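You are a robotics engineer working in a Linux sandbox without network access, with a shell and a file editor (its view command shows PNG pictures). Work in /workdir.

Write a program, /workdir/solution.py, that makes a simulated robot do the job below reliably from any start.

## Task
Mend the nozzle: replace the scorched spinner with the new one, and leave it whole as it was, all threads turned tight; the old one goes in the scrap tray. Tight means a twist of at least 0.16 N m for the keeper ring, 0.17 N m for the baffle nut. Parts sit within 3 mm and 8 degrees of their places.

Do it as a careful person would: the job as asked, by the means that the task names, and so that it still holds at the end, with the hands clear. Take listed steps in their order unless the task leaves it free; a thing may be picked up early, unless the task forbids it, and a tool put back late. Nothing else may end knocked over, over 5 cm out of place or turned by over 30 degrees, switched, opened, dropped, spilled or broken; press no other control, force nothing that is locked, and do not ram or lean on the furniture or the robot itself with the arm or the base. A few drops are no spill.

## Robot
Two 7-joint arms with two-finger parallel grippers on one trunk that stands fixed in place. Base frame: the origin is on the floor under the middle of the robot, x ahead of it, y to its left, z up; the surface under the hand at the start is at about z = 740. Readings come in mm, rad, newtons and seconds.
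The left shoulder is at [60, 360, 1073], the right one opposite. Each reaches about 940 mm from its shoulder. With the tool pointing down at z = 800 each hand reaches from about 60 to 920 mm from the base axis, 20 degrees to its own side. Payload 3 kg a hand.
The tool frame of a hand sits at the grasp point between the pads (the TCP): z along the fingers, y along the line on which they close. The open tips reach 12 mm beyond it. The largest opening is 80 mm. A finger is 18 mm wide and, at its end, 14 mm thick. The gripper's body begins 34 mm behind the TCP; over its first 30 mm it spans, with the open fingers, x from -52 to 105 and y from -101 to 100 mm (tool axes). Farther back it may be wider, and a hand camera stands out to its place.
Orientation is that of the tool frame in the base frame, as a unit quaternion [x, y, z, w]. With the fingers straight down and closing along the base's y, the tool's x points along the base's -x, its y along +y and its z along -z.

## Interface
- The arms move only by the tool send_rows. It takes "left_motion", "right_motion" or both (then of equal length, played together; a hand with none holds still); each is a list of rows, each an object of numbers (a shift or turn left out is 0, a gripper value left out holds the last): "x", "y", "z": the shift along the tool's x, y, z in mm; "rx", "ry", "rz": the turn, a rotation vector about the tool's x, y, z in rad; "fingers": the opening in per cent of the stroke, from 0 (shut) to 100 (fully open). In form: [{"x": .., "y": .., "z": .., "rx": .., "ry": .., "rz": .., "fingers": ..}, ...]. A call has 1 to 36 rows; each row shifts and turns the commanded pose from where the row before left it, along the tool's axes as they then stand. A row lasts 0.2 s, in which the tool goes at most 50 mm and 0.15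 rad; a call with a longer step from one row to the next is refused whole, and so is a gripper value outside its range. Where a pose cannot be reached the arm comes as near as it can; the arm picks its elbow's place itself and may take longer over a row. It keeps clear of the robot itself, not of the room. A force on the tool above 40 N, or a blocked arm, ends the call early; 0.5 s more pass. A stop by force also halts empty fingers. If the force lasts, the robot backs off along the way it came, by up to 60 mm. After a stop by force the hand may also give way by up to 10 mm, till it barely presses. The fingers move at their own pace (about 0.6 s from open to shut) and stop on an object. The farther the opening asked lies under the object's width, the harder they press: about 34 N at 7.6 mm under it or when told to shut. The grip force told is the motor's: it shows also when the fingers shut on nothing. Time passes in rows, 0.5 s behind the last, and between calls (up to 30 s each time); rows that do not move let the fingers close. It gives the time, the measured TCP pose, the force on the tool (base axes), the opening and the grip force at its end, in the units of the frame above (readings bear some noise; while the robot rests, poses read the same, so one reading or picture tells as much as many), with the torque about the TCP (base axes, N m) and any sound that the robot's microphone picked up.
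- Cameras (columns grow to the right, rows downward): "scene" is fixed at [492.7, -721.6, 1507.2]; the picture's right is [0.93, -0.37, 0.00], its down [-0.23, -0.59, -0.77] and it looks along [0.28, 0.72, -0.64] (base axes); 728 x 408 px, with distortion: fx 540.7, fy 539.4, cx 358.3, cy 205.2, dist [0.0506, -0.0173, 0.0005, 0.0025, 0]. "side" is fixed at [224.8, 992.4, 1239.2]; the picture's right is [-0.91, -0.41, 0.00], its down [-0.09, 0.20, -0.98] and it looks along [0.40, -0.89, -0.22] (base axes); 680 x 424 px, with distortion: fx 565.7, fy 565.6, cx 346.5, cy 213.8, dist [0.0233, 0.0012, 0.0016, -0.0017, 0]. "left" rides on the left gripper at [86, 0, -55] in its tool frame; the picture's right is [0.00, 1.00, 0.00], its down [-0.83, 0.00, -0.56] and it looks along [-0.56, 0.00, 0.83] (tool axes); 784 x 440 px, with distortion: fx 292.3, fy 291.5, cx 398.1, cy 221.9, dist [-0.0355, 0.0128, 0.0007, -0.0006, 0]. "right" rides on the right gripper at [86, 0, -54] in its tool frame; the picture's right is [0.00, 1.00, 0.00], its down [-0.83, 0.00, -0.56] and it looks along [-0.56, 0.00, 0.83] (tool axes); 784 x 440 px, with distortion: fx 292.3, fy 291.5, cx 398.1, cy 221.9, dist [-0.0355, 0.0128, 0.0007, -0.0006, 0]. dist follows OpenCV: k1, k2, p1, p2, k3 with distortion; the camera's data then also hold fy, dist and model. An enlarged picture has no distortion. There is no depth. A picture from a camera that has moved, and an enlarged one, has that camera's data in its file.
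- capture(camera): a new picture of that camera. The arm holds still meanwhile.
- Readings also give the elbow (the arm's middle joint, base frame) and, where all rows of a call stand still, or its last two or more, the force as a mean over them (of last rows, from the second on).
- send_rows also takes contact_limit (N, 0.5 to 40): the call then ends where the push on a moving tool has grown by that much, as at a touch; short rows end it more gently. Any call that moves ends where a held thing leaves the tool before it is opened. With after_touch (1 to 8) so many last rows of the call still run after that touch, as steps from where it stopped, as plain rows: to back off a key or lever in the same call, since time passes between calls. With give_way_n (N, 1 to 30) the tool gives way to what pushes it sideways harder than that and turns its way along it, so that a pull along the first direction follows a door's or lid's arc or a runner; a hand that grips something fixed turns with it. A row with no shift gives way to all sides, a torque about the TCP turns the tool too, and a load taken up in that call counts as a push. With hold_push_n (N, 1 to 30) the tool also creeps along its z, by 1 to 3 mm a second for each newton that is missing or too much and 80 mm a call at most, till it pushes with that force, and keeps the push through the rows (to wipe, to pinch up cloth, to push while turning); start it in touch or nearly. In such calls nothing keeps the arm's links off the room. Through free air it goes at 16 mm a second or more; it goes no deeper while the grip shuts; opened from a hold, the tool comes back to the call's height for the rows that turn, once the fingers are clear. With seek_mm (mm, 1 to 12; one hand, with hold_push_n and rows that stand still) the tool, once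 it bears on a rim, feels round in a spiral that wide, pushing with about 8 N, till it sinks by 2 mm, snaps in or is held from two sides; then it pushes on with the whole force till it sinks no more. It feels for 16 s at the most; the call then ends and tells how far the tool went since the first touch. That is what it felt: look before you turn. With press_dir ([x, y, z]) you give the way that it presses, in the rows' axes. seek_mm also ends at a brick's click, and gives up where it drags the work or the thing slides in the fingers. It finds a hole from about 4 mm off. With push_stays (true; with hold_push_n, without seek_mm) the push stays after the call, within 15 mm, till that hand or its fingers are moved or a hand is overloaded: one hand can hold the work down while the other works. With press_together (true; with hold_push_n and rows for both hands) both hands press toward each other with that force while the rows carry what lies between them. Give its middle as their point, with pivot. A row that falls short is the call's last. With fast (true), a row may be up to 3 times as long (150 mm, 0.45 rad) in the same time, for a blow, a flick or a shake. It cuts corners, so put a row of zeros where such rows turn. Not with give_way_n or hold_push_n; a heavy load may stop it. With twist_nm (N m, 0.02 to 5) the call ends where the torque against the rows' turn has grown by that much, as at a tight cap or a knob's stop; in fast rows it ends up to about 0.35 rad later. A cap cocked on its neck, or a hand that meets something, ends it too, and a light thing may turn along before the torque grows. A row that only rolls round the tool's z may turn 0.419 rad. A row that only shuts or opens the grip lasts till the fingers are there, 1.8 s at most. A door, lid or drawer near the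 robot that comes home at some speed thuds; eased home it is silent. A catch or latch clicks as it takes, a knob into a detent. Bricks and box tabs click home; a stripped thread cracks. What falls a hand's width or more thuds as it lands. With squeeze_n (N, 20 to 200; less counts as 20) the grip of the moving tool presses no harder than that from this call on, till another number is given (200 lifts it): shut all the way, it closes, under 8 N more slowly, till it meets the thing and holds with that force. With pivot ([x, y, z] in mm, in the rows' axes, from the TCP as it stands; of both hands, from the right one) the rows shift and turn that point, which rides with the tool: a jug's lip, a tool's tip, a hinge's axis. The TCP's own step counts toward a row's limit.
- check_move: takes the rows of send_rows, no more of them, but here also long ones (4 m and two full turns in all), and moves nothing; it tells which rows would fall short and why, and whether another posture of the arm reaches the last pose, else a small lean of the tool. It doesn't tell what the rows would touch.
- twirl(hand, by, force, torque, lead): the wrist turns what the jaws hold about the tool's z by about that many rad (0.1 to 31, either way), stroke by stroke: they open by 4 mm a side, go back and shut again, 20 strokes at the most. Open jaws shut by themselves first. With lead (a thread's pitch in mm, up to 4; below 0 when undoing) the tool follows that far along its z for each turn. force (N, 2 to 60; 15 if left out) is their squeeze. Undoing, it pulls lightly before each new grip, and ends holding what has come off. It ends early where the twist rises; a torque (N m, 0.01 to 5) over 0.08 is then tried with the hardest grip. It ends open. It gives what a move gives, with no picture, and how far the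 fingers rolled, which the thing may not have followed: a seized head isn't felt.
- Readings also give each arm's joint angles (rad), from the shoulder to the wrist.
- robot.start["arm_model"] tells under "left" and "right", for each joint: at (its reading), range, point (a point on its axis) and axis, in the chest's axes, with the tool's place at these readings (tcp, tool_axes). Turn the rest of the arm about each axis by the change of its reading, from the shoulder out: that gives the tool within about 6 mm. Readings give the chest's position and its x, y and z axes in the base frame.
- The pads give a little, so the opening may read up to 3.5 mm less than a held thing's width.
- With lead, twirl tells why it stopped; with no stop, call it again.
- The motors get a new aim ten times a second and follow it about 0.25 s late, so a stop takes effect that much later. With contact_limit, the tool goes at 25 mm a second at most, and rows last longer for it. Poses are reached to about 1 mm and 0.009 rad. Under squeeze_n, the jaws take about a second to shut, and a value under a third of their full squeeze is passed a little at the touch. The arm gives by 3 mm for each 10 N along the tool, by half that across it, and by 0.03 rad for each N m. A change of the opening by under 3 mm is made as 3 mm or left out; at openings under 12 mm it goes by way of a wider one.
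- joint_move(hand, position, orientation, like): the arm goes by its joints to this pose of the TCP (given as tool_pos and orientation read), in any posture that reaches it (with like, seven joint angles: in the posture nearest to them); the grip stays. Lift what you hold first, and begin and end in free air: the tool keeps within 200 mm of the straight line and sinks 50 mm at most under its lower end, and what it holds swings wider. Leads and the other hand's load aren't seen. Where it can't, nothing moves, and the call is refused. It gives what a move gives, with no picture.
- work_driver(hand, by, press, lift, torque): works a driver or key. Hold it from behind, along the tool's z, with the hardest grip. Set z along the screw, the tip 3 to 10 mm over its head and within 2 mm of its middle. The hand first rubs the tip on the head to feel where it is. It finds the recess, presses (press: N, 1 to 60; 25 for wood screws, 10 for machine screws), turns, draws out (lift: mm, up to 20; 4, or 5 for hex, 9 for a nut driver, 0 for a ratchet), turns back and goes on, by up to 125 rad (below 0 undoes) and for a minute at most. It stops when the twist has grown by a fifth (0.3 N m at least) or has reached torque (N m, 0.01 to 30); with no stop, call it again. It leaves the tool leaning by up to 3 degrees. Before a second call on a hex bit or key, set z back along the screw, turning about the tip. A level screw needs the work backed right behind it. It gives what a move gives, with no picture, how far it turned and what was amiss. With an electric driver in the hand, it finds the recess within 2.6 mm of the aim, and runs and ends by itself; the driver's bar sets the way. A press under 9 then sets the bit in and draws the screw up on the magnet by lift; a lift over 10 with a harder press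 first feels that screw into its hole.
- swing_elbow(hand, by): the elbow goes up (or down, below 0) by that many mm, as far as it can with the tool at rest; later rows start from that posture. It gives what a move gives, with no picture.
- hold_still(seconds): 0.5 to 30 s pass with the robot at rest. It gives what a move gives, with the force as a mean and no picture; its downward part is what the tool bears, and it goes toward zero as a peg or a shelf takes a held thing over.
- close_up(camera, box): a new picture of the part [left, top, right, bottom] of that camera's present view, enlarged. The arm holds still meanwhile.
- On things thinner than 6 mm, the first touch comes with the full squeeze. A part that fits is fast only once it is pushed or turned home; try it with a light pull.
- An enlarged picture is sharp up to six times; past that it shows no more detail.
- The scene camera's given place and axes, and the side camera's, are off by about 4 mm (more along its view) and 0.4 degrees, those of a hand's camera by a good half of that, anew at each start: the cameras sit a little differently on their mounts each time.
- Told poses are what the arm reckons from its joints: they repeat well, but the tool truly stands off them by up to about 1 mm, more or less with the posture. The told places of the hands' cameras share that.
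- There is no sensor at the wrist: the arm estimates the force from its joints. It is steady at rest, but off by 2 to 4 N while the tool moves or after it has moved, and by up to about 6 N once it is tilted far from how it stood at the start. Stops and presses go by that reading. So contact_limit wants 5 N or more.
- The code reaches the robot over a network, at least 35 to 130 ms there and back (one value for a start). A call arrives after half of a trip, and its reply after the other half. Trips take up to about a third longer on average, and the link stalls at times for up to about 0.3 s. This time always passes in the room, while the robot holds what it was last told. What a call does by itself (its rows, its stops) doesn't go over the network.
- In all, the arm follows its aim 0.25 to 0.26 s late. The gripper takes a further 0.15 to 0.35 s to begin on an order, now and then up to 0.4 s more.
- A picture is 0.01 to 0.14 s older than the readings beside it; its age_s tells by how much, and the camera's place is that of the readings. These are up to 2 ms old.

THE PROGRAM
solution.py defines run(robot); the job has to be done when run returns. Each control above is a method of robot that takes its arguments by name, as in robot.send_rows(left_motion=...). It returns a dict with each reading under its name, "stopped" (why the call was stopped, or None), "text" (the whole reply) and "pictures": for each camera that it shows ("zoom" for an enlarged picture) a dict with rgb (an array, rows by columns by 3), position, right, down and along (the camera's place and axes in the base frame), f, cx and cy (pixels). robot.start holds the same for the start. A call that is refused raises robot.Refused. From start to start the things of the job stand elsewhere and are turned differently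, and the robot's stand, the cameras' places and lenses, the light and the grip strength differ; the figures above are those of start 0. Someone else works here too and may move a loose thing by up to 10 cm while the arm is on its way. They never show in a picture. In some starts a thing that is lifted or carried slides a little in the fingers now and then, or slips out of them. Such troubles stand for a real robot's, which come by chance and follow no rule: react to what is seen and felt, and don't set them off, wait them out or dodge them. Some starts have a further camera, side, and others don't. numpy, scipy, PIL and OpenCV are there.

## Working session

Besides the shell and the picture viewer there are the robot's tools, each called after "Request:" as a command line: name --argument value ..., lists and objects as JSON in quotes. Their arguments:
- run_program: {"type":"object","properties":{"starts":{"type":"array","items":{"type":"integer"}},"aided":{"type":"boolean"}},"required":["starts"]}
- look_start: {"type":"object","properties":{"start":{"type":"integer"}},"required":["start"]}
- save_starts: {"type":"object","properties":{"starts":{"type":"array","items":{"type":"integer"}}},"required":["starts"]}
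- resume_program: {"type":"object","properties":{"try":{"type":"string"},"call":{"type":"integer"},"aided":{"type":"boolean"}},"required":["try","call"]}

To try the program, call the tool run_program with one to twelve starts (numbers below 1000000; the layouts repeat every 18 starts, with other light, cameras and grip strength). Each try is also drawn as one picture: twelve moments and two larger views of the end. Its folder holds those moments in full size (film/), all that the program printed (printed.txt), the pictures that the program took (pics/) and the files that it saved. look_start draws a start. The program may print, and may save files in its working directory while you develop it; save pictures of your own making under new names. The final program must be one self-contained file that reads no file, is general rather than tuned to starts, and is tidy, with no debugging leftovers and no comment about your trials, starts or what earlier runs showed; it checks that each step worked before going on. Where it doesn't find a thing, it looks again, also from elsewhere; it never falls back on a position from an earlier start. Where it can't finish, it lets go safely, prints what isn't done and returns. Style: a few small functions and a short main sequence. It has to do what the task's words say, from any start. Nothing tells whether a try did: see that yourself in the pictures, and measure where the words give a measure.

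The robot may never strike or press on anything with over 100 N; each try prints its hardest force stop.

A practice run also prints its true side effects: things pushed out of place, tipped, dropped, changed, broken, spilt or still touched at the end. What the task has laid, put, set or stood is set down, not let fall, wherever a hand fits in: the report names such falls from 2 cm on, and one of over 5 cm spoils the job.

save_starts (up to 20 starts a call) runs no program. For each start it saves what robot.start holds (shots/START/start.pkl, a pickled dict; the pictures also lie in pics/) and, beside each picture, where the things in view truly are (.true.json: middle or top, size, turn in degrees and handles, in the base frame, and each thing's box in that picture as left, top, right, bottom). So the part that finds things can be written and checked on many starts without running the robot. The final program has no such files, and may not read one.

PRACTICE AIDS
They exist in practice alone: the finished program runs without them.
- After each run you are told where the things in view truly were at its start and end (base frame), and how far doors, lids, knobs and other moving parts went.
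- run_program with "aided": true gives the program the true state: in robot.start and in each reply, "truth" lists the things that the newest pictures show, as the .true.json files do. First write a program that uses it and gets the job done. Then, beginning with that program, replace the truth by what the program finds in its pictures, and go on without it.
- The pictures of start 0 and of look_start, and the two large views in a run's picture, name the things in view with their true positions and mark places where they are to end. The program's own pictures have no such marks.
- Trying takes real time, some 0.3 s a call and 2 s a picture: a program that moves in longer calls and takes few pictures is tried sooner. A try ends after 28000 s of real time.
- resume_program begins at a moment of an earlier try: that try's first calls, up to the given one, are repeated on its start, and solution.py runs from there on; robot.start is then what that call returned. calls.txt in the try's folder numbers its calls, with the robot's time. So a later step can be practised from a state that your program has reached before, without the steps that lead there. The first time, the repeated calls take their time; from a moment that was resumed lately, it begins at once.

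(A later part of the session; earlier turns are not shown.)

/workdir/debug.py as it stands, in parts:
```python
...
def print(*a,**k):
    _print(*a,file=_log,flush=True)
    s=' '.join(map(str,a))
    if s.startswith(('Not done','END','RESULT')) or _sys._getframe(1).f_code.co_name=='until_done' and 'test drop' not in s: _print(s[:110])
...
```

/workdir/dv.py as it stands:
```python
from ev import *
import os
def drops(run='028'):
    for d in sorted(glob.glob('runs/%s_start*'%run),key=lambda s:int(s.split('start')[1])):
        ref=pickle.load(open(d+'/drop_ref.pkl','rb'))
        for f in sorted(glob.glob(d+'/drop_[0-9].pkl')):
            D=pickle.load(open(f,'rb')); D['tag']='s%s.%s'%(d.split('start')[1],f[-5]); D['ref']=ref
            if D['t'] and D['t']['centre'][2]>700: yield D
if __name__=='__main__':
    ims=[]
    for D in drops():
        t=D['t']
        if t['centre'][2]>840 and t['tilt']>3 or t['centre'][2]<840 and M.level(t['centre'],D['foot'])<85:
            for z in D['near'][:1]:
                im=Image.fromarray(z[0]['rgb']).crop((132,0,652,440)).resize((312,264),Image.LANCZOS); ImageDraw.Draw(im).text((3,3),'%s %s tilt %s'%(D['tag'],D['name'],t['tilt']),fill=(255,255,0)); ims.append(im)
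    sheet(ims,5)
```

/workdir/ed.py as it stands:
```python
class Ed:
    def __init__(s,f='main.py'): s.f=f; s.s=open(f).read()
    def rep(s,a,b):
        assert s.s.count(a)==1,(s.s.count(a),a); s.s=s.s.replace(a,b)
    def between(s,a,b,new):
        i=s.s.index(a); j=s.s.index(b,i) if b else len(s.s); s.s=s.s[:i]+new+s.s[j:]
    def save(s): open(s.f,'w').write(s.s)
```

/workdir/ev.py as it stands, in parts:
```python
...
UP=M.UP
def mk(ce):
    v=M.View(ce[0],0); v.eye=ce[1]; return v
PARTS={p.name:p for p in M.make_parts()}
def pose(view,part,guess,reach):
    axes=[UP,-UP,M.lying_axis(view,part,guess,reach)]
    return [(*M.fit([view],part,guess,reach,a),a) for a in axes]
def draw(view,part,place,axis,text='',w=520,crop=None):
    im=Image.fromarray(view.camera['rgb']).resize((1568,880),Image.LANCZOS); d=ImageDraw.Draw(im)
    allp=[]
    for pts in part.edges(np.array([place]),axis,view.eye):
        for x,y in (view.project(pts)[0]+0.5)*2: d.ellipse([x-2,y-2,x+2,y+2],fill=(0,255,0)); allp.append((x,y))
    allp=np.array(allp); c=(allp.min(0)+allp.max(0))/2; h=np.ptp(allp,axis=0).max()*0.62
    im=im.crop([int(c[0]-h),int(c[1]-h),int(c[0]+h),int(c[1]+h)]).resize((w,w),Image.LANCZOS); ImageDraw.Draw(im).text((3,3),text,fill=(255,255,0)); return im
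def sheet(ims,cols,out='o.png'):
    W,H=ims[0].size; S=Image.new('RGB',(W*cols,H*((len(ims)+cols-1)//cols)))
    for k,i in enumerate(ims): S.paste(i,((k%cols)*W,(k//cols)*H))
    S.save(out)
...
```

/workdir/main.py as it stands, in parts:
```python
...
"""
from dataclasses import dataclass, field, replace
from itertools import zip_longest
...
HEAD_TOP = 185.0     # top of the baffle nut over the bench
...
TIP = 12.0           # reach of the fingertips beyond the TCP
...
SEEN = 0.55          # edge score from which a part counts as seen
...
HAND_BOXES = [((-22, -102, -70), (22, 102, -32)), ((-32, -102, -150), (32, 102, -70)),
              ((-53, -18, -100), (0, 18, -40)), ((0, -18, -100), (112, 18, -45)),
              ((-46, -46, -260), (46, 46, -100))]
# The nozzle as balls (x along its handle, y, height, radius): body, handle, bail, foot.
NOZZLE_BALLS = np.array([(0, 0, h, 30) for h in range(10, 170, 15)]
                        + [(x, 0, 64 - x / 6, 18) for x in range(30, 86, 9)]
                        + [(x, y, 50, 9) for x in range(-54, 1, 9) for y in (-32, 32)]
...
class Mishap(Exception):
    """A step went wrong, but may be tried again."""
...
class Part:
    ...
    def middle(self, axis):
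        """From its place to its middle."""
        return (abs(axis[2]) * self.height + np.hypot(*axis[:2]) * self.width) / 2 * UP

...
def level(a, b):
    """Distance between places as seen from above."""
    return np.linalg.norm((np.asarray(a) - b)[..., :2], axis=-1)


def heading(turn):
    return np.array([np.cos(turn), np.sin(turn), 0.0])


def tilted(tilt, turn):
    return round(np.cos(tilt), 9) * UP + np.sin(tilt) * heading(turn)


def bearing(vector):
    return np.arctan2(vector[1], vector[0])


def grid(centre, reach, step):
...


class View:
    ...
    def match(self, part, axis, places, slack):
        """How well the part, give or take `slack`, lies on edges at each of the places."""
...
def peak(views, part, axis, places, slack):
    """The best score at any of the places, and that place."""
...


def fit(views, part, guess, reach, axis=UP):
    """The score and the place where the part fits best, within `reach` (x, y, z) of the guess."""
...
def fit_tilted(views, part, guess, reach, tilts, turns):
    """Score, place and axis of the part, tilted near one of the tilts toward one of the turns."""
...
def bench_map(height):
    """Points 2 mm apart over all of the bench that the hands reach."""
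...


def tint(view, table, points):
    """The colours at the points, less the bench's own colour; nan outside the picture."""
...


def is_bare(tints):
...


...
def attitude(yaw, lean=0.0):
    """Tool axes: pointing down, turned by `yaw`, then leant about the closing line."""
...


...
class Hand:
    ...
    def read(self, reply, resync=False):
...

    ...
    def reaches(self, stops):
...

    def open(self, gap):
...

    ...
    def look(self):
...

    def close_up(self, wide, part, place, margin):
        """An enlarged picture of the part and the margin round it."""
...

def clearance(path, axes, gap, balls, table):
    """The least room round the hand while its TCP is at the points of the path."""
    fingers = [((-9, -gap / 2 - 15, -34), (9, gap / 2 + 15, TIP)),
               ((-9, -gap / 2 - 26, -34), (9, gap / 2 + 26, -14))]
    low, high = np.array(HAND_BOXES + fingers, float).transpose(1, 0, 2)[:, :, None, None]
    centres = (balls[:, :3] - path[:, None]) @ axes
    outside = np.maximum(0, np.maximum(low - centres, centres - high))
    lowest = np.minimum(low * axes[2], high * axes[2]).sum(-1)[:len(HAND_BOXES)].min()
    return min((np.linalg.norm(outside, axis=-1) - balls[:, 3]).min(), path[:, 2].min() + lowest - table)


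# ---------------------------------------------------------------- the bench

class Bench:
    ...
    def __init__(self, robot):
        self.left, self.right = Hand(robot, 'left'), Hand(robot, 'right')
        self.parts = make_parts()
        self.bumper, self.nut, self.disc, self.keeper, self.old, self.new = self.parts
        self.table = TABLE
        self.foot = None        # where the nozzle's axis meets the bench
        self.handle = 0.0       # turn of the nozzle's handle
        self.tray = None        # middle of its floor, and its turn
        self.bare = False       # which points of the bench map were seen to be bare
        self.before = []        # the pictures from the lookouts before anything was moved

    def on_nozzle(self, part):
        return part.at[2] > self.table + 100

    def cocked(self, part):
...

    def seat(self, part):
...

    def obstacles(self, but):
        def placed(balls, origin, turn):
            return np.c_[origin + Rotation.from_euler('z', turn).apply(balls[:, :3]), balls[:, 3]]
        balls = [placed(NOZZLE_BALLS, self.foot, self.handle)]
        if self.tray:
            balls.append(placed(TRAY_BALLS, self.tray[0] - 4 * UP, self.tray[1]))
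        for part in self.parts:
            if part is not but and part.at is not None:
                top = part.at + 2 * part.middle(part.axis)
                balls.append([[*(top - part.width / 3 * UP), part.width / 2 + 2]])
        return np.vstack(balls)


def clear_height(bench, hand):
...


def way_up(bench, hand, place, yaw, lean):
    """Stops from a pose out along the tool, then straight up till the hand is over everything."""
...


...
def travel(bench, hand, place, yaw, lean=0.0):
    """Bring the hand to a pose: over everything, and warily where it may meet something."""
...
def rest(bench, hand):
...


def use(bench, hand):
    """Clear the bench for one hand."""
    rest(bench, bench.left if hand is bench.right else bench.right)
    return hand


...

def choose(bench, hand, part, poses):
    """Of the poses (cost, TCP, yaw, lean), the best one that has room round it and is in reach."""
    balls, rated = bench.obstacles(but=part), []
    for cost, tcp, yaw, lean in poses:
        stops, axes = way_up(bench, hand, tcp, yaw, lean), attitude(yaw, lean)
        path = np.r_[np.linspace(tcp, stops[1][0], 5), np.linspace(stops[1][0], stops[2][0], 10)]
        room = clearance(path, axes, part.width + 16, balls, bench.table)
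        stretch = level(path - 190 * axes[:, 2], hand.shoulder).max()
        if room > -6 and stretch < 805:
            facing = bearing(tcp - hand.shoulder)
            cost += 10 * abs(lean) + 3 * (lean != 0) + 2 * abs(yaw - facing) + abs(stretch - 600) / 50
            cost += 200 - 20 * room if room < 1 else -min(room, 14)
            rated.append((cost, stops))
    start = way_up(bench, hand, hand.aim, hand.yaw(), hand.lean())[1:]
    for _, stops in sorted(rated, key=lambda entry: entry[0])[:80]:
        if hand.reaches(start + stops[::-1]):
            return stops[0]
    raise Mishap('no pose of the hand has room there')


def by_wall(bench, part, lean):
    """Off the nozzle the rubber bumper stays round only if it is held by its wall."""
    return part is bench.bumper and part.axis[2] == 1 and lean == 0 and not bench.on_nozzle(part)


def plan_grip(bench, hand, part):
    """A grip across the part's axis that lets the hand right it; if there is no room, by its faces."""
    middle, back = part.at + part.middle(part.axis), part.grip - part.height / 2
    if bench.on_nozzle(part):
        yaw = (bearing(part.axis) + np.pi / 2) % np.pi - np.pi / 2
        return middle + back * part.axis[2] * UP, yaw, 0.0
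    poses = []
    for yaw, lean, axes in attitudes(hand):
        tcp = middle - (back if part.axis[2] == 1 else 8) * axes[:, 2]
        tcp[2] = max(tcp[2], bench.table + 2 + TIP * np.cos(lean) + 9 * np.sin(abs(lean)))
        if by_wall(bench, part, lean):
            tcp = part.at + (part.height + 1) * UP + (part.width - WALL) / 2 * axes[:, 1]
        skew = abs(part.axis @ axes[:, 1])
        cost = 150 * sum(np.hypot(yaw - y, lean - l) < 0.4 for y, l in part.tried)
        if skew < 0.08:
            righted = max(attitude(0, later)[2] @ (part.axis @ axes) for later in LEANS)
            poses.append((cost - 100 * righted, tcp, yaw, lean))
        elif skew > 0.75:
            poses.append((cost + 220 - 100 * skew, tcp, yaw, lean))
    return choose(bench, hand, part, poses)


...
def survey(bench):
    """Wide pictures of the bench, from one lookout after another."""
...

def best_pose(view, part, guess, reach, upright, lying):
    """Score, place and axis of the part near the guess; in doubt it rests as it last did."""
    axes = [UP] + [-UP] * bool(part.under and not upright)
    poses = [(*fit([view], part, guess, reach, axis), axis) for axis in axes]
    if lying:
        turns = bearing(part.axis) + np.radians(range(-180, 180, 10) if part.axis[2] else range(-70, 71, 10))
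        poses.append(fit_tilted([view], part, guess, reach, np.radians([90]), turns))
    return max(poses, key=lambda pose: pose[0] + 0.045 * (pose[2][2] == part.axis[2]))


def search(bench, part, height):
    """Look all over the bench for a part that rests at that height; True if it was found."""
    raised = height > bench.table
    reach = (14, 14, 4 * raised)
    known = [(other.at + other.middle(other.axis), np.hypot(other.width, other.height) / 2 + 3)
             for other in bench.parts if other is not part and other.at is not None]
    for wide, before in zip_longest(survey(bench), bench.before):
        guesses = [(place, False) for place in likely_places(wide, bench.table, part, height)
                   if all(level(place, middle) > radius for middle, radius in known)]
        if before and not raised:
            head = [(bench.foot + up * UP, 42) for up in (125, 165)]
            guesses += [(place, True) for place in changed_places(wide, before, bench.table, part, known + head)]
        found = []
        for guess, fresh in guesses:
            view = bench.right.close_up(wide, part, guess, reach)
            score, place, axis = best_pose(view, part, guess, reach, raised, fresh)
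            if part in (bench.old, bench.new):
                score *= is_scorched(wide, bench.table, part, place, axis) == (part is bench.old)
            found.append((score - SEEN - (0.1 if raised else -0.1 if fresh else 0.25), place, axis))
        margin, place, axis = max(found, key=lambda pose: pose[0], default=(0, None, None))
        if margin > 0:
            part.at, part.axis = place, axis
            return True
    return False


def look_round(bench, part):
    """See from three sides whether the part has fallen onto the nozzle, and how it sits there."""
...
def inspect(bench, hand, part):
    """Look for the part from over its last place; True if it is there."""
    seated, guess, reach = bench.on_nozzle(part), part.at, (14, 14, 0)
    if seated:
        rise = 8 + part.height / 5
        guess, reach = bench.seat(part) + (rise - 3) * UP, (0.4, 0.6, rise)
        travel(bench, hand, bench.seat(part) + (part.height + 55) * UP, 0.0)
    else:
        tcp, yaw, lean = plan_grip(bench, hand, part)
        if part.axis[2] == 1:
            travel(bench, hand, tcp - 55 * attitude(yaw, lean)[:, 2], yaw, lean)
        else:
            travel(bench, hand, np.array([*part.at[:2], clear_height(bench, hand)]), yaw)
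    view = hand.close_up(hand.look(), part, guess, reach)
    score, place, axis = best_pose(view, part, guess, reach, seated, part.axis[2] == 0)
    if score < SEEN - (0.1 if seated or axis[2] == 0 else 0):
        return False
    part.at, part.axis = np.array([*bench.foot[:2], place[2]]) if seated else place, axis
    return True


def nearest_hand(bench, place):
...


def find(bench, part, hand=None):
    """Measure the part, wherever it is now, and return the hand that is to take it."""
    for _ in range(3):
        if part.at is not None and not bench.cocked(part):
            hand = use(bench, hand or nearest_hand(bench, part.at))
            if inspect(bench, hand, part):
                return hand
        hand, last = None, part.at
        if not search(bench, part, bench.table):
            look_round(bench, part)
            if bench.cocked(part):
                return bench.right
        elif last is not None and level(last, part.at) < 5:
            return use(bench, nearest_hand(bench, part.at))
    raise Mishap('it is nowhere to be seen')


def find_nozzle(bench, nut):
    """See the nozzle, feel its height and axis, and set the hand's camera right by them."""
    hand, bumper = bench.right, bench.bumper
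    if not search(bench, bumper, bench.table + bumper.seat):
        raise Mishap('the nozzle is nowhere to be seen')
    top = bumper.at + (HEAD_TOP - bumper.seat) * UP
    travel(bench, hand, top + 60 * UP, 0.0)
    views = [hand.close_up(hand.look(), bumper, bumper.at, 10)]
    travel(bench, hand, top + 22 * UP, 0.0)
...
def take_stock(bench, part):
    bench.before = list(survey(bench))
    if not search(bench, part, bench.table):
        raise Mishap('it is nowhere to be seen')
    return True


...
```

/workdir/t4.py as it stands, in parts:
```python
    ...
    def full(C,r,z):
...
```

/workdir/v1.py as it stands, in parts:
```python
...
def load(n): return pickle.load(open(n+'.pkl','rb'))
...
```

```bash
cd /workdir && cat > t19.py <<'E'
from ev import *
import time,re
ims=[]; seen=set()
for f in sorted(glob.glob('runs/029*/fit*.pkl')):
    d=pickle.load(open(f,'rb'))
    if d['who']!='look_round' or (f[:-10],d['name'],str(d['truth'] and d['truth']['centre'])) in seen: continue
    seen.add((f[:-10],d['name'],str(d['truth'] and d['truth']['centre'])))
    V=[mk(v) for v in d['views']]; p=PARTS[d['name']]; t=d['truth']
    foot=np.array([float(x) for x in re.search(r'NOZZLE \[\s*([-\d.]+)\s+([-\d.]+)\s+([-\d.]+)',open(f[:-10]+'log.txt').read()).groups()])
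    g=foot+(p.seat+14)*UP; t0=time.time()
    s,pl,a=M.fit_tilted(V,p,g,(15,15,20),np.radians(range(12,61,12)),np.radians(range(0,360,20)))
    near=M.grid(pl,(2,2,2),1.0).reshape(-1,3); up=M.grid(g,(1,1,20),1.0).reshape(-1,3)
    print(f[9:],'%-8s'%p.name[-7:],t and t['tilt'],'est %.0f'%np.degrees(np.arccos(a[2])),'fine %.2f'%s,'coarse %.2f'%M.peak(V,p,a,near,1.0)[0],'each',np.array([M.fit([v],p,pl,(2,2,2),a)[0] for v in V]),'| up fine %.2f coarse %.2f'%(M.fit(V,p,g,(1,1,20))[0],M.peak(V,p,UP,up,1.0)[0]),t and (pl+p.middle(a)-t['centre']).round(1),'%.0fs'%(time.time()-t0))
    if 'spinner' in p.name and t and t['tilt']>10: ims+=[draw(v,p,pl,a,f[9:],w=260) for v in V]
sheet(ims,6)
E
python3 t19.py
```

```text
start12/fit033.pkl er ring  0 est 4 fine 0.79 coarse 0.81 each [0.88 0.76 0.85] | up fine 0.86 coarse 0.82 [ 0.  -0.  -0.8] 6s
start12/fit052.pkl er ring  25 est 24 fine 0.81 coarse 0.90 each [0.94 0.9  0.79] | up fine 0.33 coarse 0.42 [ 0.6 -0.2 -0.2] 6s
start13/fit019.pkl  bumper  0 est 4 fine 0.63 coarse 0.68 each [0.7  0.68 0.73] | up fine 0.72 coarse 0.77 [-2.2 -0.2  1.6] 5s
start13/fit037.pkl spinner  41 est 32 fine 0.39 coarse 0.45 each [0.24 0.33 0.78] | up fine 0.27 coarse 0.32 [-0.9 -2.1 -0.9] 4s
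start15/fit020.pkl  bumper  0 est 4 fine 0.66 coarse 0.68 each [0.67 0.69 0.69] | up fine 0.77 coarse 0.78 [-0.3  0.8  0.2] 6s
start15/fit047.pkl er ring  24 est 24 fine 0.92 coarse 0.99 each [0.99 0.95 0.98] | up fine 0.40 coarse 0.50 [ 1.   0.2 -0.7] 6s
start15/fit055.pkl spinner  0 est 4 fine 0.66 coarse 0.69 each [0.69 0.7  0.7 ] | up fine 0.66 coarse 0.67 [ 1.4  0.8 -1. ] 4s
start16/fit021.pkl  bumper  33 est 32 fine 0.83 coarse 0.92 each [0.94 0.91 0.83] | up fine 0.20 coarse 0.23 [-0.1 -0.9 -0.5] 6s
start16/fit058.pkl spinner  38 est 16 fine 0.33 coarse 0.43 each [0.26 0.47 0.42] | up fine 0.27 coarse 0.31 [ -4.8   4.1 -18.1] 3s
start17/fit016.pkl  bumper  19 est 20 fine 0.80 coarse 0.88 each [0.86 0.88 0.89] | up fine 0.20 coarse 0.23 [ 0.6 -0.6 -0.1] 5s
start2/fit034.pkl le disc  90 est 8 fine 0.39 coarse 0.46 each [0.46 0.42 0.44] | up fine 0.34 coarse 0.40 [127.  165.2 144.6] 5s
start8/fit017.pkl  bumper  0 est 4 fine 0.63 coarse 0.68 each [0.69 0.68 0.7 ] | up fine 0.71 coarse 0.73 [-2.4 -0.3  1.1] 5s
```

View /workdir/o.png

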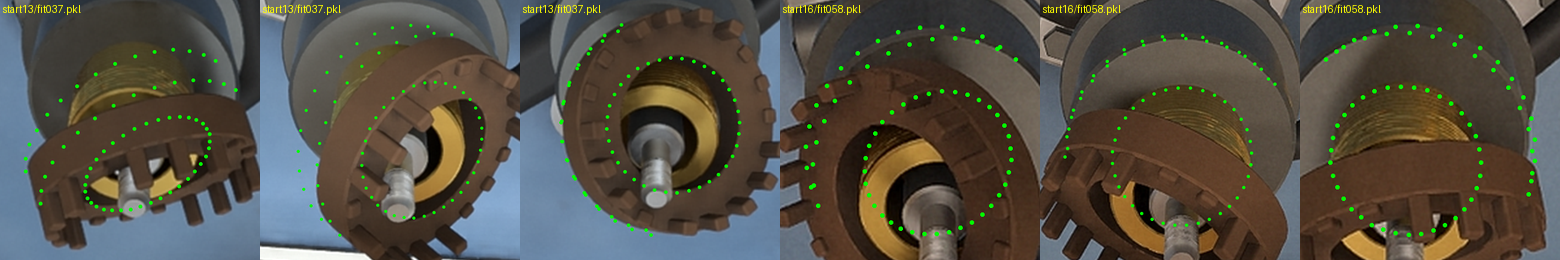

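```bash
cd /workdir && cat > t20.py <<'E'
from ev import *
ims=[]
for f in ('runs/029_start13/fit037.pkl','runs/029_start16/fit058.pkl'):
    d=pickle.load(open(f,'rb')); V=[mk(v) for v in d['views']]; p=PARTS[d['name']]; t=d['truth']; c=np.array(t['centre'])
    best=[]
    for tilt in np.radians(range(30,52,3)):
        for turn in np.radians(range(0,360,5)):
            a=M.tilted(tilt,turn); s,pl=M.peak(V,p,a,M.grid(c-p.middle(a),(2,2,2),1.0).reshape(-1,3),1.0); best.append((s,tilt,turn,pl))
    s,tilt,turn,pl=max(best,key=lambda b:b[0]); a=M.tilted(tilt,turn)
    print(s,np.degrees([tilt,turn]),pl,[round(float(v.match(p,a,pl[None],1.0)[0]),2) for v in V],'slack2.5',M.peak(V,p,a,pl[None],2.5)[0],'slack 1.5',M.peak(V,p,a,pl[None],1.5)[0])
    ims+=[draw(v,p,pl,a,f[9:],w=260) for v in V]
sheet(ims,6)
E
python3 t20.py
```

```text
0.5431270348517813 [42. 80.] [661.   -83.   883.33] [0.34, 0.67, 0.61] slack2.5 0.4745435952333681 slack 1.5 0.5294306550413017
0.5280750218102668 [ 39. 315.] [715.   -95.   881.99] [0.72, 0.45, 0.42] slack2.5 0.3470865994805737 slack 1.5 0.4593056199026977
```

View /workdir/o.png

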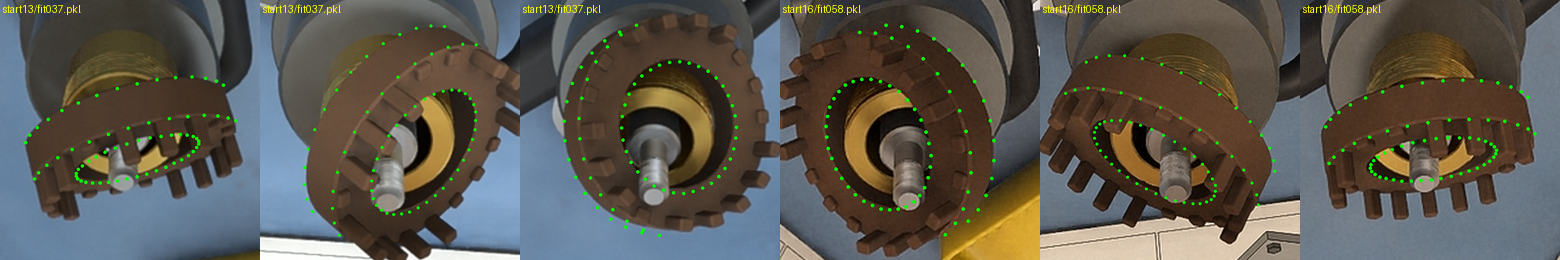

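```bash
cd /workdir && python3 - <<'E'
from ed import Ed
e=Ed()
e.between("def fit_tilted","def bench_map",'''def fit_tilted(views, part, trials, reach):
    """Score, place and axis of the part, from the best of the trials (axis, places)."""
    poses = [(*peak(views, part, axis, places.reshape(-1, 3), 1.5), axis) for axis, places in trials]
    _, guess, axis = max(poses, key=lambda pose: pose[0])
    return (*fit(views, part, guess, reach, axis), axis)


''')
e.rep('''def tilted(tilt, turn):
    return round(np.cos(tilt), 9) * UP + np.sin(tilt) * heading(turn)


''','')
e.rep('''        turns = bearing(part.axis) + np.radians(range(-180, 180, 10) if part.axis[2] else range(-70, 71, 10))
        poses.append(fit_tilted([view], part, guess, reach, np.radians([90]), turns))
''','''        span = 180 if part.axis[2] else 78
        turns, places = bearing(part.axis) + np.radians(range(-span, span, 3)), grid(guess, reach, 1.5)
        poses.append(fit_tilted([view], part, [(heading(turn), places) for turn in turns], (2, 2, 0)))
''')
e.between("def look_round","def inspect",'''def look_round(bench, part):
    """See from three sides whether the part hangs cocked on the stem; if not, it may be seated."""
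    hand, guess, views = use(bench, bench.right), bench.seat(part) + 14 * UP, []
    for yaw in (1.0, 0.0, -1.0):
        travel(bench, hand, bench.foot + (HEAD_TOP + 65) * UP, yaw)
        views.append(hand.close_up(hand.look(), part, guess, 15))
    heights, offsets = grid(guess, (0, 0, 20), 1.5)[0], np.arange(1.5, 18, 1.5)[:, None, None]
    trials = [(np.cos(tilt) * UP + np.sin(tilt) * heading(turn), heights + offsets * heading(turn))
              for tilt in np.radians(range(11, 57, 5)) for turn in np.radians(range(0, 360, 8))]
    score, part.at, part.axis = fit_tilted(views, part, trials, (2, 2, 2))
    if score < max(SEEN - 0.15, fit(views, part, guess, (1, 1, 20))[0] + 0.05):
        part.at, part.axis = bench.seat(part), UP


''')
e.save()
E
python3 - <<'E'
import re
s=open('/workdir/t19.py').read()
s=s.replace("s,pl,a=M.fit_tilted(V,p,g,(15,15,20),np.radians(range(12,61,12)),np.radians(range(0,360,20)))","""heights, offsets = M.grid(g, (0, 0, 20), 1.5)[0], np.arange(1.5, 18, 1.5)[:, None, None]
    trials = [(np.cos(tilt) * UP + np.sin(tilt) * M.heading(turn), heights + offsets * M.heading(turn)) for tilt in np.radians(range(11, 57, 5)) for turn in np.radians(range(0, 360, 8))]
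    s,pl,a=M.fit_tilted(V,p,trials,(2,2,2))""")
s=s.replace("    if 'spinner' in p.name","""    if t and t['centre'][2]>840 and p.name in('keeper ring','new spinner'):
        for q in (PARTS['baffle disc'],PARTS['baffle nut'])+((PARTS['keeper ring'],) if 'spinner' in p.name else ()):
            dz=(q.seat-p.seat)*UP; print('     absent',q.name,'%.2f'%M.fit_tilted(V,q,[(a,x+dz) for a,x in trials],(2,2,2))[0],'up %.2f'%M.fit(V,q,g+dz,(1,1,20))[0])
    if 'spinner' in p.name""")
open('/workdir/t19.py','w').write(s)
E
cd /workdir && python3 t19.py
```

```text
start12/fit033.pkl er ring  0 est 21 fine 0.43 coarse 0.56 each [0.48 0.52 0.46] | up fine 0.86 coarse 0.82 [-0.2 -0.1 -0.5] 3s
     absent baffle disc 0.34 up 0.25
     absent baffle nut 0.23 up 0.40
start12/fit052.pkl er ring  25 est 26 fine 0.89 coarse 0.95 each [0.98 0.95 0.91] | up fine 0.33 coarse 0.42 [ 0.7  0.2 -0.3] 4s
     absent baffle disc 0.27 up 0.31
     absent baffle nut 0.32 up 0.33
start13/fit019.pkl  bumper  0 est 11 fine 0.37 coarse 0.42 each [0.44 0.39 0.42] | up fine 0.72 coarse 0.77 [ 3.2 -0.2  2. ] 3s
start13/fit037.pkl spinner  41 est 41 fine 0.48 coarse 0.55 each [0.53 0.73 0.86] | up fine 0.27 coarse 0.32 [-0.2  0.1  1.8] 2s
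start15/fit020.pkl  bumper  0 est 11 fine 0.47 coarse 0.51 each [0.55 0.55 0.51] | up fine 0.77 coarse 0.78 [-0.4  0.2  0.1] 3s
start15/fit047.pkl er ring  24 est 21 fine 0.84 coarse 0.94 each [0.87 0.91 0.89] | up fine 0.40 coarse 0.50 [ 0.7  0.2 -0.9] 4s
     absent baffle disc 0.29 up 0.26
     absent baffle nut 0.29 up 0.36
start15/fit055.pkl spinner  0 est 11 fine 0.53 coarse 0.56 each [0.5  0.57 0.56] | up fine 0.66 coarse 0.67 [ 0.7  0.1 -0.5] 2s
     absent baffle disc 0.21 up 0.21
     absent baffle nut 0.25 up 0.16
     absent keeper ring 0.24 up 0.35
start16/fit021.pkl  bumper  33 est 31 fine 0.75 coarse 0.85 each [0.94 0.79 0.67] | up fine 0.20 coarse 0.23 [-0.5 -1.  -0.6] 3s
start16/fit058.pkl spinner  38 est 16 fine 0.28 coarse 0.40 each [0.27 0.43 0.4 ] | up fine 0.27 coarse 0.31 [ -5.1   4.2 -16.3] 2s
start17/fit016.pkl  bumper  19 est 21 fine 0.69 coarse 0.78 each [0.76 0.72 0.77] | up fine 0.20 coarse 0.23 [ 0.4 -0.5  0.1] 3s
start2/fit034.pkl le disc  90 est 11 fine 0.28 coarse 0.42 each [0.39 0.37 0.42] | up fine 0.34 coarse 0.40 [126.  167.9 146.8] 3s
start8/fit017.pkl  bumper  0 est 11 fine 0.36 coarse 0.41 each [0.38 0.35 0.43] | up fine 0.71 coarse 0.73 [ 2.7 -0.1  2.3] 3s
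```

```bash
cd /workdir && python3 - <<'E'
from ed import Ed
e=Ed()
e.rep('''    _, guess, axis = max(poses, key=lambda pose: pose[0])
    return (*fit(views, part, guess, reach, axis), axis)
''','''    poses = [(*fit(views, part, guess, reach, axis), axis) for _, guess, axis in sorted(poses, key=FIRST)[-40:]]
    return max(poses, key=FIRST)
''')
e.rep("UP = np.array([0.0, 0.0, 1.0])\n","FIRST = itemgetter(0)\nUP = np.array([0.0, 0.0, 1.0])\n")
e.rep("from itertools import zip_longest\n","from itertools import zip_longest\nfrom operator import itemgetter\n")
e.rep("max(found, key=lambda pose: pose[0], default","max(found, key=FIRST, default")
e.rep("sorted(rated, key=lambda entry: entry[0])","sorted(rated, key=FIRST)")
e.save()
E
python3 t19.py | cut -c1-150
```

```text
start12/fit033.pkl er ring  0 est 11 fine 0.61 coarse 0.72 each [0.68 0.53 0.68] | up fine 0.86 coarse 0.82 [-0.2 -0.   0. ] 5s
     absent baffle disc 0.36 up 0.25
     absent baffle nut 0.37 up 0.40
start12/fit052.pkl er ring  25 est 26 fine 0.89 coarse 0.95 each [0.98 0.95 0.91] | up fine 0.33 coarse 0.42 [ 0.7  0.2 -0.3] 5s
     absent baffle disc 0.38 up 0.31
     absent baffle nut 0.33 up 0.33
start13/fit019.pkl  bumper  0 est 11 fine 0.39 coarse 0.47 each [0.48 0.49 0.58] | up fine 0.72 coarse 0.77 [-0.9  0.5  0.9] 5s
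start13/fit037.pkl spinner  41 est 41 fine 0.48 coarse 0.55 each [0.53 0.73 0.86] | up fine 0.27 coarse 0.32 [-0.2  0.1  1.8] 3s
start15/fit020.pkl  bumper  0 est 11 fine 0.49 coarse 0.53 each [0.56 0.5  0.52] | up fine 0.77 coarse 0.78 [-0.3  0.6 -0.1] 4s
start15/fit047.pkl er ring  24 est 26 fine 0.90 coarse 0.98 each [0.97 0.93 0.98] | up fine 0.40 coarse 0.50 [ 1.1  0.5 -0.6] 6s
     absent baffle disc 0.34 up 0.26
     absent baffle nut 0.31 up 0.36
start15/fit055.pkl spinner  0 est 11 fine 0.53 coarse 0.57 each [0.52 0.54 0.57] | up fine 0.66 coarse 0.67 [ 1.  -0.1 -0.6] 3s
     absent baffle disc 0.22 up 0.21
     absent baffle nut 0.25 up 0.16
     absent keeper ring 0.29 up 0.35
start16/fit021.pkl  bumper  33 est 31 fine 0.75 coarse 0.85 each [0.94 0.79 0.67] | up fine 0.20 coarse 0.23 [-0.5 -1.  -0.6] 5s
start16/fit058.pkl spinner  38 est 41 fine 0.48 coarse 0.51 each [0.73 0.46 0.46] | up fine 0.27 coarse 0.31 [ 0.4  0.2 -1.2] 3s
start17/fit016.pkl  bumper  19 est 21 fine 0.69 coarse 0.78 each [0.76 0.72 0.77] | up fine 0.20 coarse 0.23 [ 0.4 -0.5  0.1] 5s
start2/fit034.pkl le disc  90 est 11 fine 0.30 coarse 0.42 each [0.39 0.42 0.43] | up fine 0.34 coarse 0.40 [125.8 167.9 146.8] 4s
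start8/fit017.pkl  bumper  0 est 11 fine 0.40 coarse 0.49 each [0.56 0.5  0.5 ] | up fine 0.71 coarse 0.73 [-1.5 -1.3  0.4] 4s
```

```bash
cd /workdir && python3 - <<'E'
from ed import Ed
e=Ed()
e.rep('''# The nozzle as balls (x along its handle, y, height, radius): body, handle, bail, foot.
NOZZLE_BALLS = np.array([(0, 0, h, 30) for h in range(10, 170, 15)]
''','''FOREARM_BOX = ((-50, -90, -58), (250, 90, 58))    # from the wrist, x toward the elbow
# The nozzle as balls (x along its handle, y, height, radius): body and stem, handle, bail, foot.
NOZZLE_BALLS = np.array([(0, 0, h, 30) for h in range(10, 140, 15)] + [(0, 0, 155, 16), (0, 0, 176, 8)]
''')
e.between("def clearance(","# ---------------------------------------------------------------- the bench",'''def room_round(boxes, origins, axes, balls):
    """The least room between the balls and the boxes, set at each of the origins."""
    low, high = np.array(boxes, float).transpose(1, 0, 2)[:, :, None, None]
    centres = (balls[:, :3] - origins[:, None]) @ axes
    outside = np.maximum(0, np.maximum(low - centres, centres - high))
    return (np.linalg.norm(outside, axis=-1) - balls[:, 3]).min()


def clearance(hand, path, axes, gap, balls, table):
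    """The least room round hand and forearm while the TCP is at the points of the path."""
    fingers = [((-9, -gap / 2 - 15, -34), (9, gap / 2 + 15, TIP)),
               ((-9, -gap / 2 - 26, -34), (9, gap / 2 + 26, -14))]
    flange = path - 207 * axes[:, 2]
    arm = Rotation.from_euler('ZY', [bearing(hand.shoulder - flange[0]), -0.3]).as_matrix()
    inward = arm[:, 0] - (arm[:, 0] @ axes[:, 2]) * axes[:, 2]
    return min(room_round(HAND_BOXES + fingers, path, axes, balls),
               room_round([FOREARM_BOX], flange + 88 * inward / np.linalg.norm(inward), arm, balls),
               path[:, 2].min() + (np.array(HAND_BOXES) * axes[2]).min(1).sum(1).min() - table)


''')
e.rep('''        self.before = []        # the pictures''','''        self.leaflet = np.zeros((0, 4))    # as balls
        self.before = []        # the pictures''')
e.rep("        balls = [placed(NOZZLE_BALLS, self.foot, self.handle)]\n","        balls = [placed(NOZZLE_BALLS, self.foot, self.handle), self.leaflet]\n")
e.between("def choose(","def by_wall",'''def choose(bench, hand, part, poses, least_room=-6):
    """Of the poses (cost, TCP, yaw, lean), the best one that has room round it and is in reach."""
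    balls, rated = bench.obstacles(but=part), []
    for cost, tcp, yaw, lean in poses:
        stops, axes = way_up(bench, hand, tcp, yaw, lean), attitude(yaw, lean)
        path = np.r_[np.linspace(tcp, stops[1][0], 5), np.linspace(stops[1][0], stops[2][0], 10)]
        room = clearance(hand, path, axes, part.width + 16, balls, bench.table)
        stretch = level(path - 190 * axes[:, 2], hand.shoulder).max()
        if room > least_room and stretch < 805:
            facing = bearing(tcp - hand.shoulder)
            cost += 10 * abs(lean) + 3 * (lean != 0) + 2 * abs(yaw - facing) + abs(stretch - 600) / 50
            rated.append((cost + (200 - 20 * room if room < 1 else -min(room, 14)), stops))
    start = way_up(bench, hand, hand.aim, hand.yaw(), hand.lean())[1:]
    for _, (pose, corner, (top, yaw, lean)) in sorted(rated, key=FIRST)[:80]:
        laden = top + (0 if hand.load else part.width / 2 + 5) * UP
        if hand.reaches([*start, (laden, yaw, lean), corner, pose]):
            return pose
    raise Mishap('no pose of the hand has room there')


''')
e.rep("def plan_grip(bench, hand, part):","def plan_grip(bench, hand, part, least_room=-6):")
e.rep('''            poses.append((cost + 220 - 100 * skew, tcp, yaw, lean))
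    return choose(bench, hand, part, poses)
''','''            poses.append((cost + 220 - 100 * skew, tcp, yaw, lean))
    return choose(bench, hand, part, poses, least_room)
''')
e.rep('''def best_pose(''','''def leaflet_balls(bench):
    """The leaflet leans back over the ground behind the nozzle that was never seen bare."""
    points = bench_map(bench.table)
    covered = 1 - cv2.morphologyEx(np.uint8(bench.bare), cv2.MORPH_OPEN, np.ones((12, 12)))
    covered[points[..., 0] < bench.foot[0] + 90] = 0
    if bench.tray:
        covered[level(points, bench.tray[0]) < 95] = 0
    depth = 2 * cv2.distanceTransform(covered, cv2.DIST_L2, 3)[::8, ::8]
    tops = (points[::8, ::8] + (1.4 * depth[..., None] - 16) * UP)[(depth > 4) & (depth < 160)]
    return np.c_[tops, np.full(len(tops), 12)]


def best_pose(''')
e.rep('''        for guess, fresh in guesses:
''','''        for guess, fresh in guesses:
            if (level(guess, bench.leaflet[:, :3]) < 30).sum() > 8:
                continue
''')
e.rep('''        if part.axis[2] == 1:
            travel(bench, hand, tcp - 55 * attitude(yaw, lean)[:, 2], yaw, lean)
        else:
            travel(bench, hand, np.array([*part.at[:2], clear_height(bench, hand)]), yaw)
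''','''        pose = np.array([*part.at[:2], clear_height(bench, hand)]), yaw, 0.0
        if part.axis[2] == 1 or not hand.reaches([pose]):
            pose = tcp - 55 * attitude(yaw, lean)[:, 2], yaw, lean
        travel(bench, hand, *pose)
''')
e.between("def find(bench","def find_nozzle",'''def pick_hand(bench, part, first):
    """The hand that is to take the part: the first choice, unless only the other one has room."""
    first = first or nearest_hand(bench, part.at)
    for least_room in (1, -6):
        for hand in (first, bench.other(first)):
            with suppress(Mishap):
                plan_grip(bench, use(bench, hand), part, least_room)
                return hand
    raise Mishap('neither hand can get at it')


def find(bench, part, first=None):
    """Measure the part, wherever it is now, and return the hand that is to take it."""
    for _ in range(3):
        if part.at is not None and not bench.cocked(part):
            hand = pick_hand(bench, part, first)
            if inspect(bench, hand, part):
                return hand
        first, last = None, part.at
        if not search(bench, part, bench.table):
            look_round(bench, part)
            if bench.cocked(part):
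                return bench.right
        elif last is not None and level(last, part.at) < 5:
            return pick_hand(bench, part, None)
    raise Mishap('it is nowhere to be seen')


''')
e.rep("    rest(bench, bench.left if hand is bench.right else bench.right)\n","    rest(bench, bench.other(hand))\n")
e.rep('''    def on_nozzle(self, part):''','''    def other(self, hand):
        return self.left if hand is self.right else self.right

    def on_nozzle(self, part):''')
e.rep('''    bench.before = list(survey(bench))
''','''    bench.before = list(survey(bench))
    bench.leaflet = leaflet_balls(bench)
''')
e.rep("from dataclasses import","from contextlib import suppress\nfrom dataclasses import")
e.save()
E
cat > t21.py <<'E'
from dv import *
import types
ims=[]
for d in sorted(glob.glob('runs/028_start*'),key=lambda s:int(s.split('start')[1])):
    r=pickle.load(open(d+'/drop_ref.pkl','rb')); b=types.SimpleNamespace(table=r['table'],foot=r['foot'],tray=r['tray'],bare=False); L=None
    for v in r['views']: b.bare=b.bare|M.is_bare(M.tint(mk(v['wide']),b.table,M.bench_map(b.table)))
    for f in glob.glob(d+'/drop_*.pkl'):
        for v in pickle.load(open(f,'rb'))['views']: L=L or v['truth'].get('leaflet')
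    B=M.leaflet_balls(b)
    im=Image.fromarray(np.uint8(60+100*b.bare[::-1,::-1])).convert('RGB'); D=ImageDraw.Draw(im)
    px=lambda p:((420-p[1])/2,(950-p[0])/2)
    for q in B: x,y=px(q); h=int(np.clip((q[2]-740)*2+60,0,255)); D.ellipse([x-2,y-2,x+2,y+2],fill=(255,255-h,0))
    u=M.heading(np.radians(L['yaw'])); n=np.array([-u[1],u[0],0]); c=np.array(L['centre'])-96*n*np.sign(n[0]); D.line([px(c-210*u),px(c+210*u)],fill=(0,255,0)); D.text((3,200),'%s n=%d'%(d[-7:],len(B)))
    ims.append(im.crop((0,0,521,220)))
sheet(ims,3)
E
python3 t21.py
```

```text
(no output)
```

View /workdir/o.png

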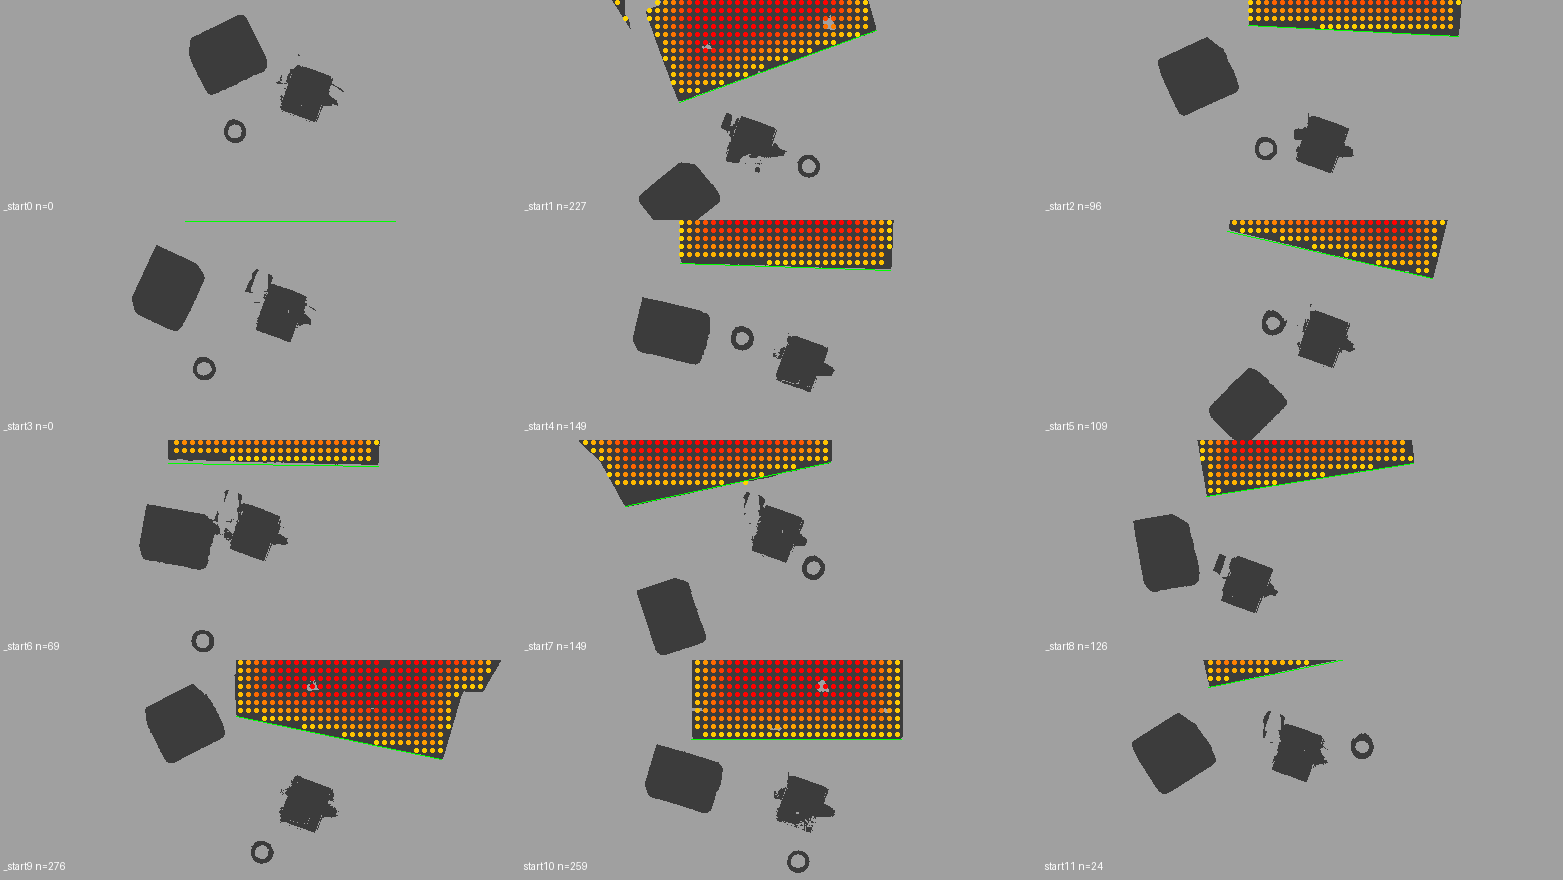

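```bash
cd /workdir && python3 - <<'E'
from ed import Ed
e=Ed()
e.between("def leaflet_balls","def best_pose",'''def leaflet_balls(bench):
    """The leaflet leans back over ground at the far edge of the map that was never seen bare."""
    points = bench_map(bench.table)
    covered = 1 - cv2.morphologyEx(np.uint8(bench.bare), cv2.MORPH_OPEN, np.ones((12, 12)))
    for middle in [bench.foot, *(bench.tray or [])[:1]]:
        covered[level(points, middle) < 88] = 0
    patches = cv2.connectedComponents(covered)[1]
    depth = 2 * cv2.distanceTransform(covered * np.isin(patches, patches[-1]), cv2.DIST_L2, 3)[::8, ::8]
    tops = (points[::8, ::8] + (1.4 * depth[..., None] - 16) * UP)[(depth > 4) & (depth < 160)]
    return np.c_[tops, np.full(len(tops), 12)]


''')
e.save()
E
python3 t21.py && cat main.py debug.py h6.py > solution.py
```

```text
(no output)
```

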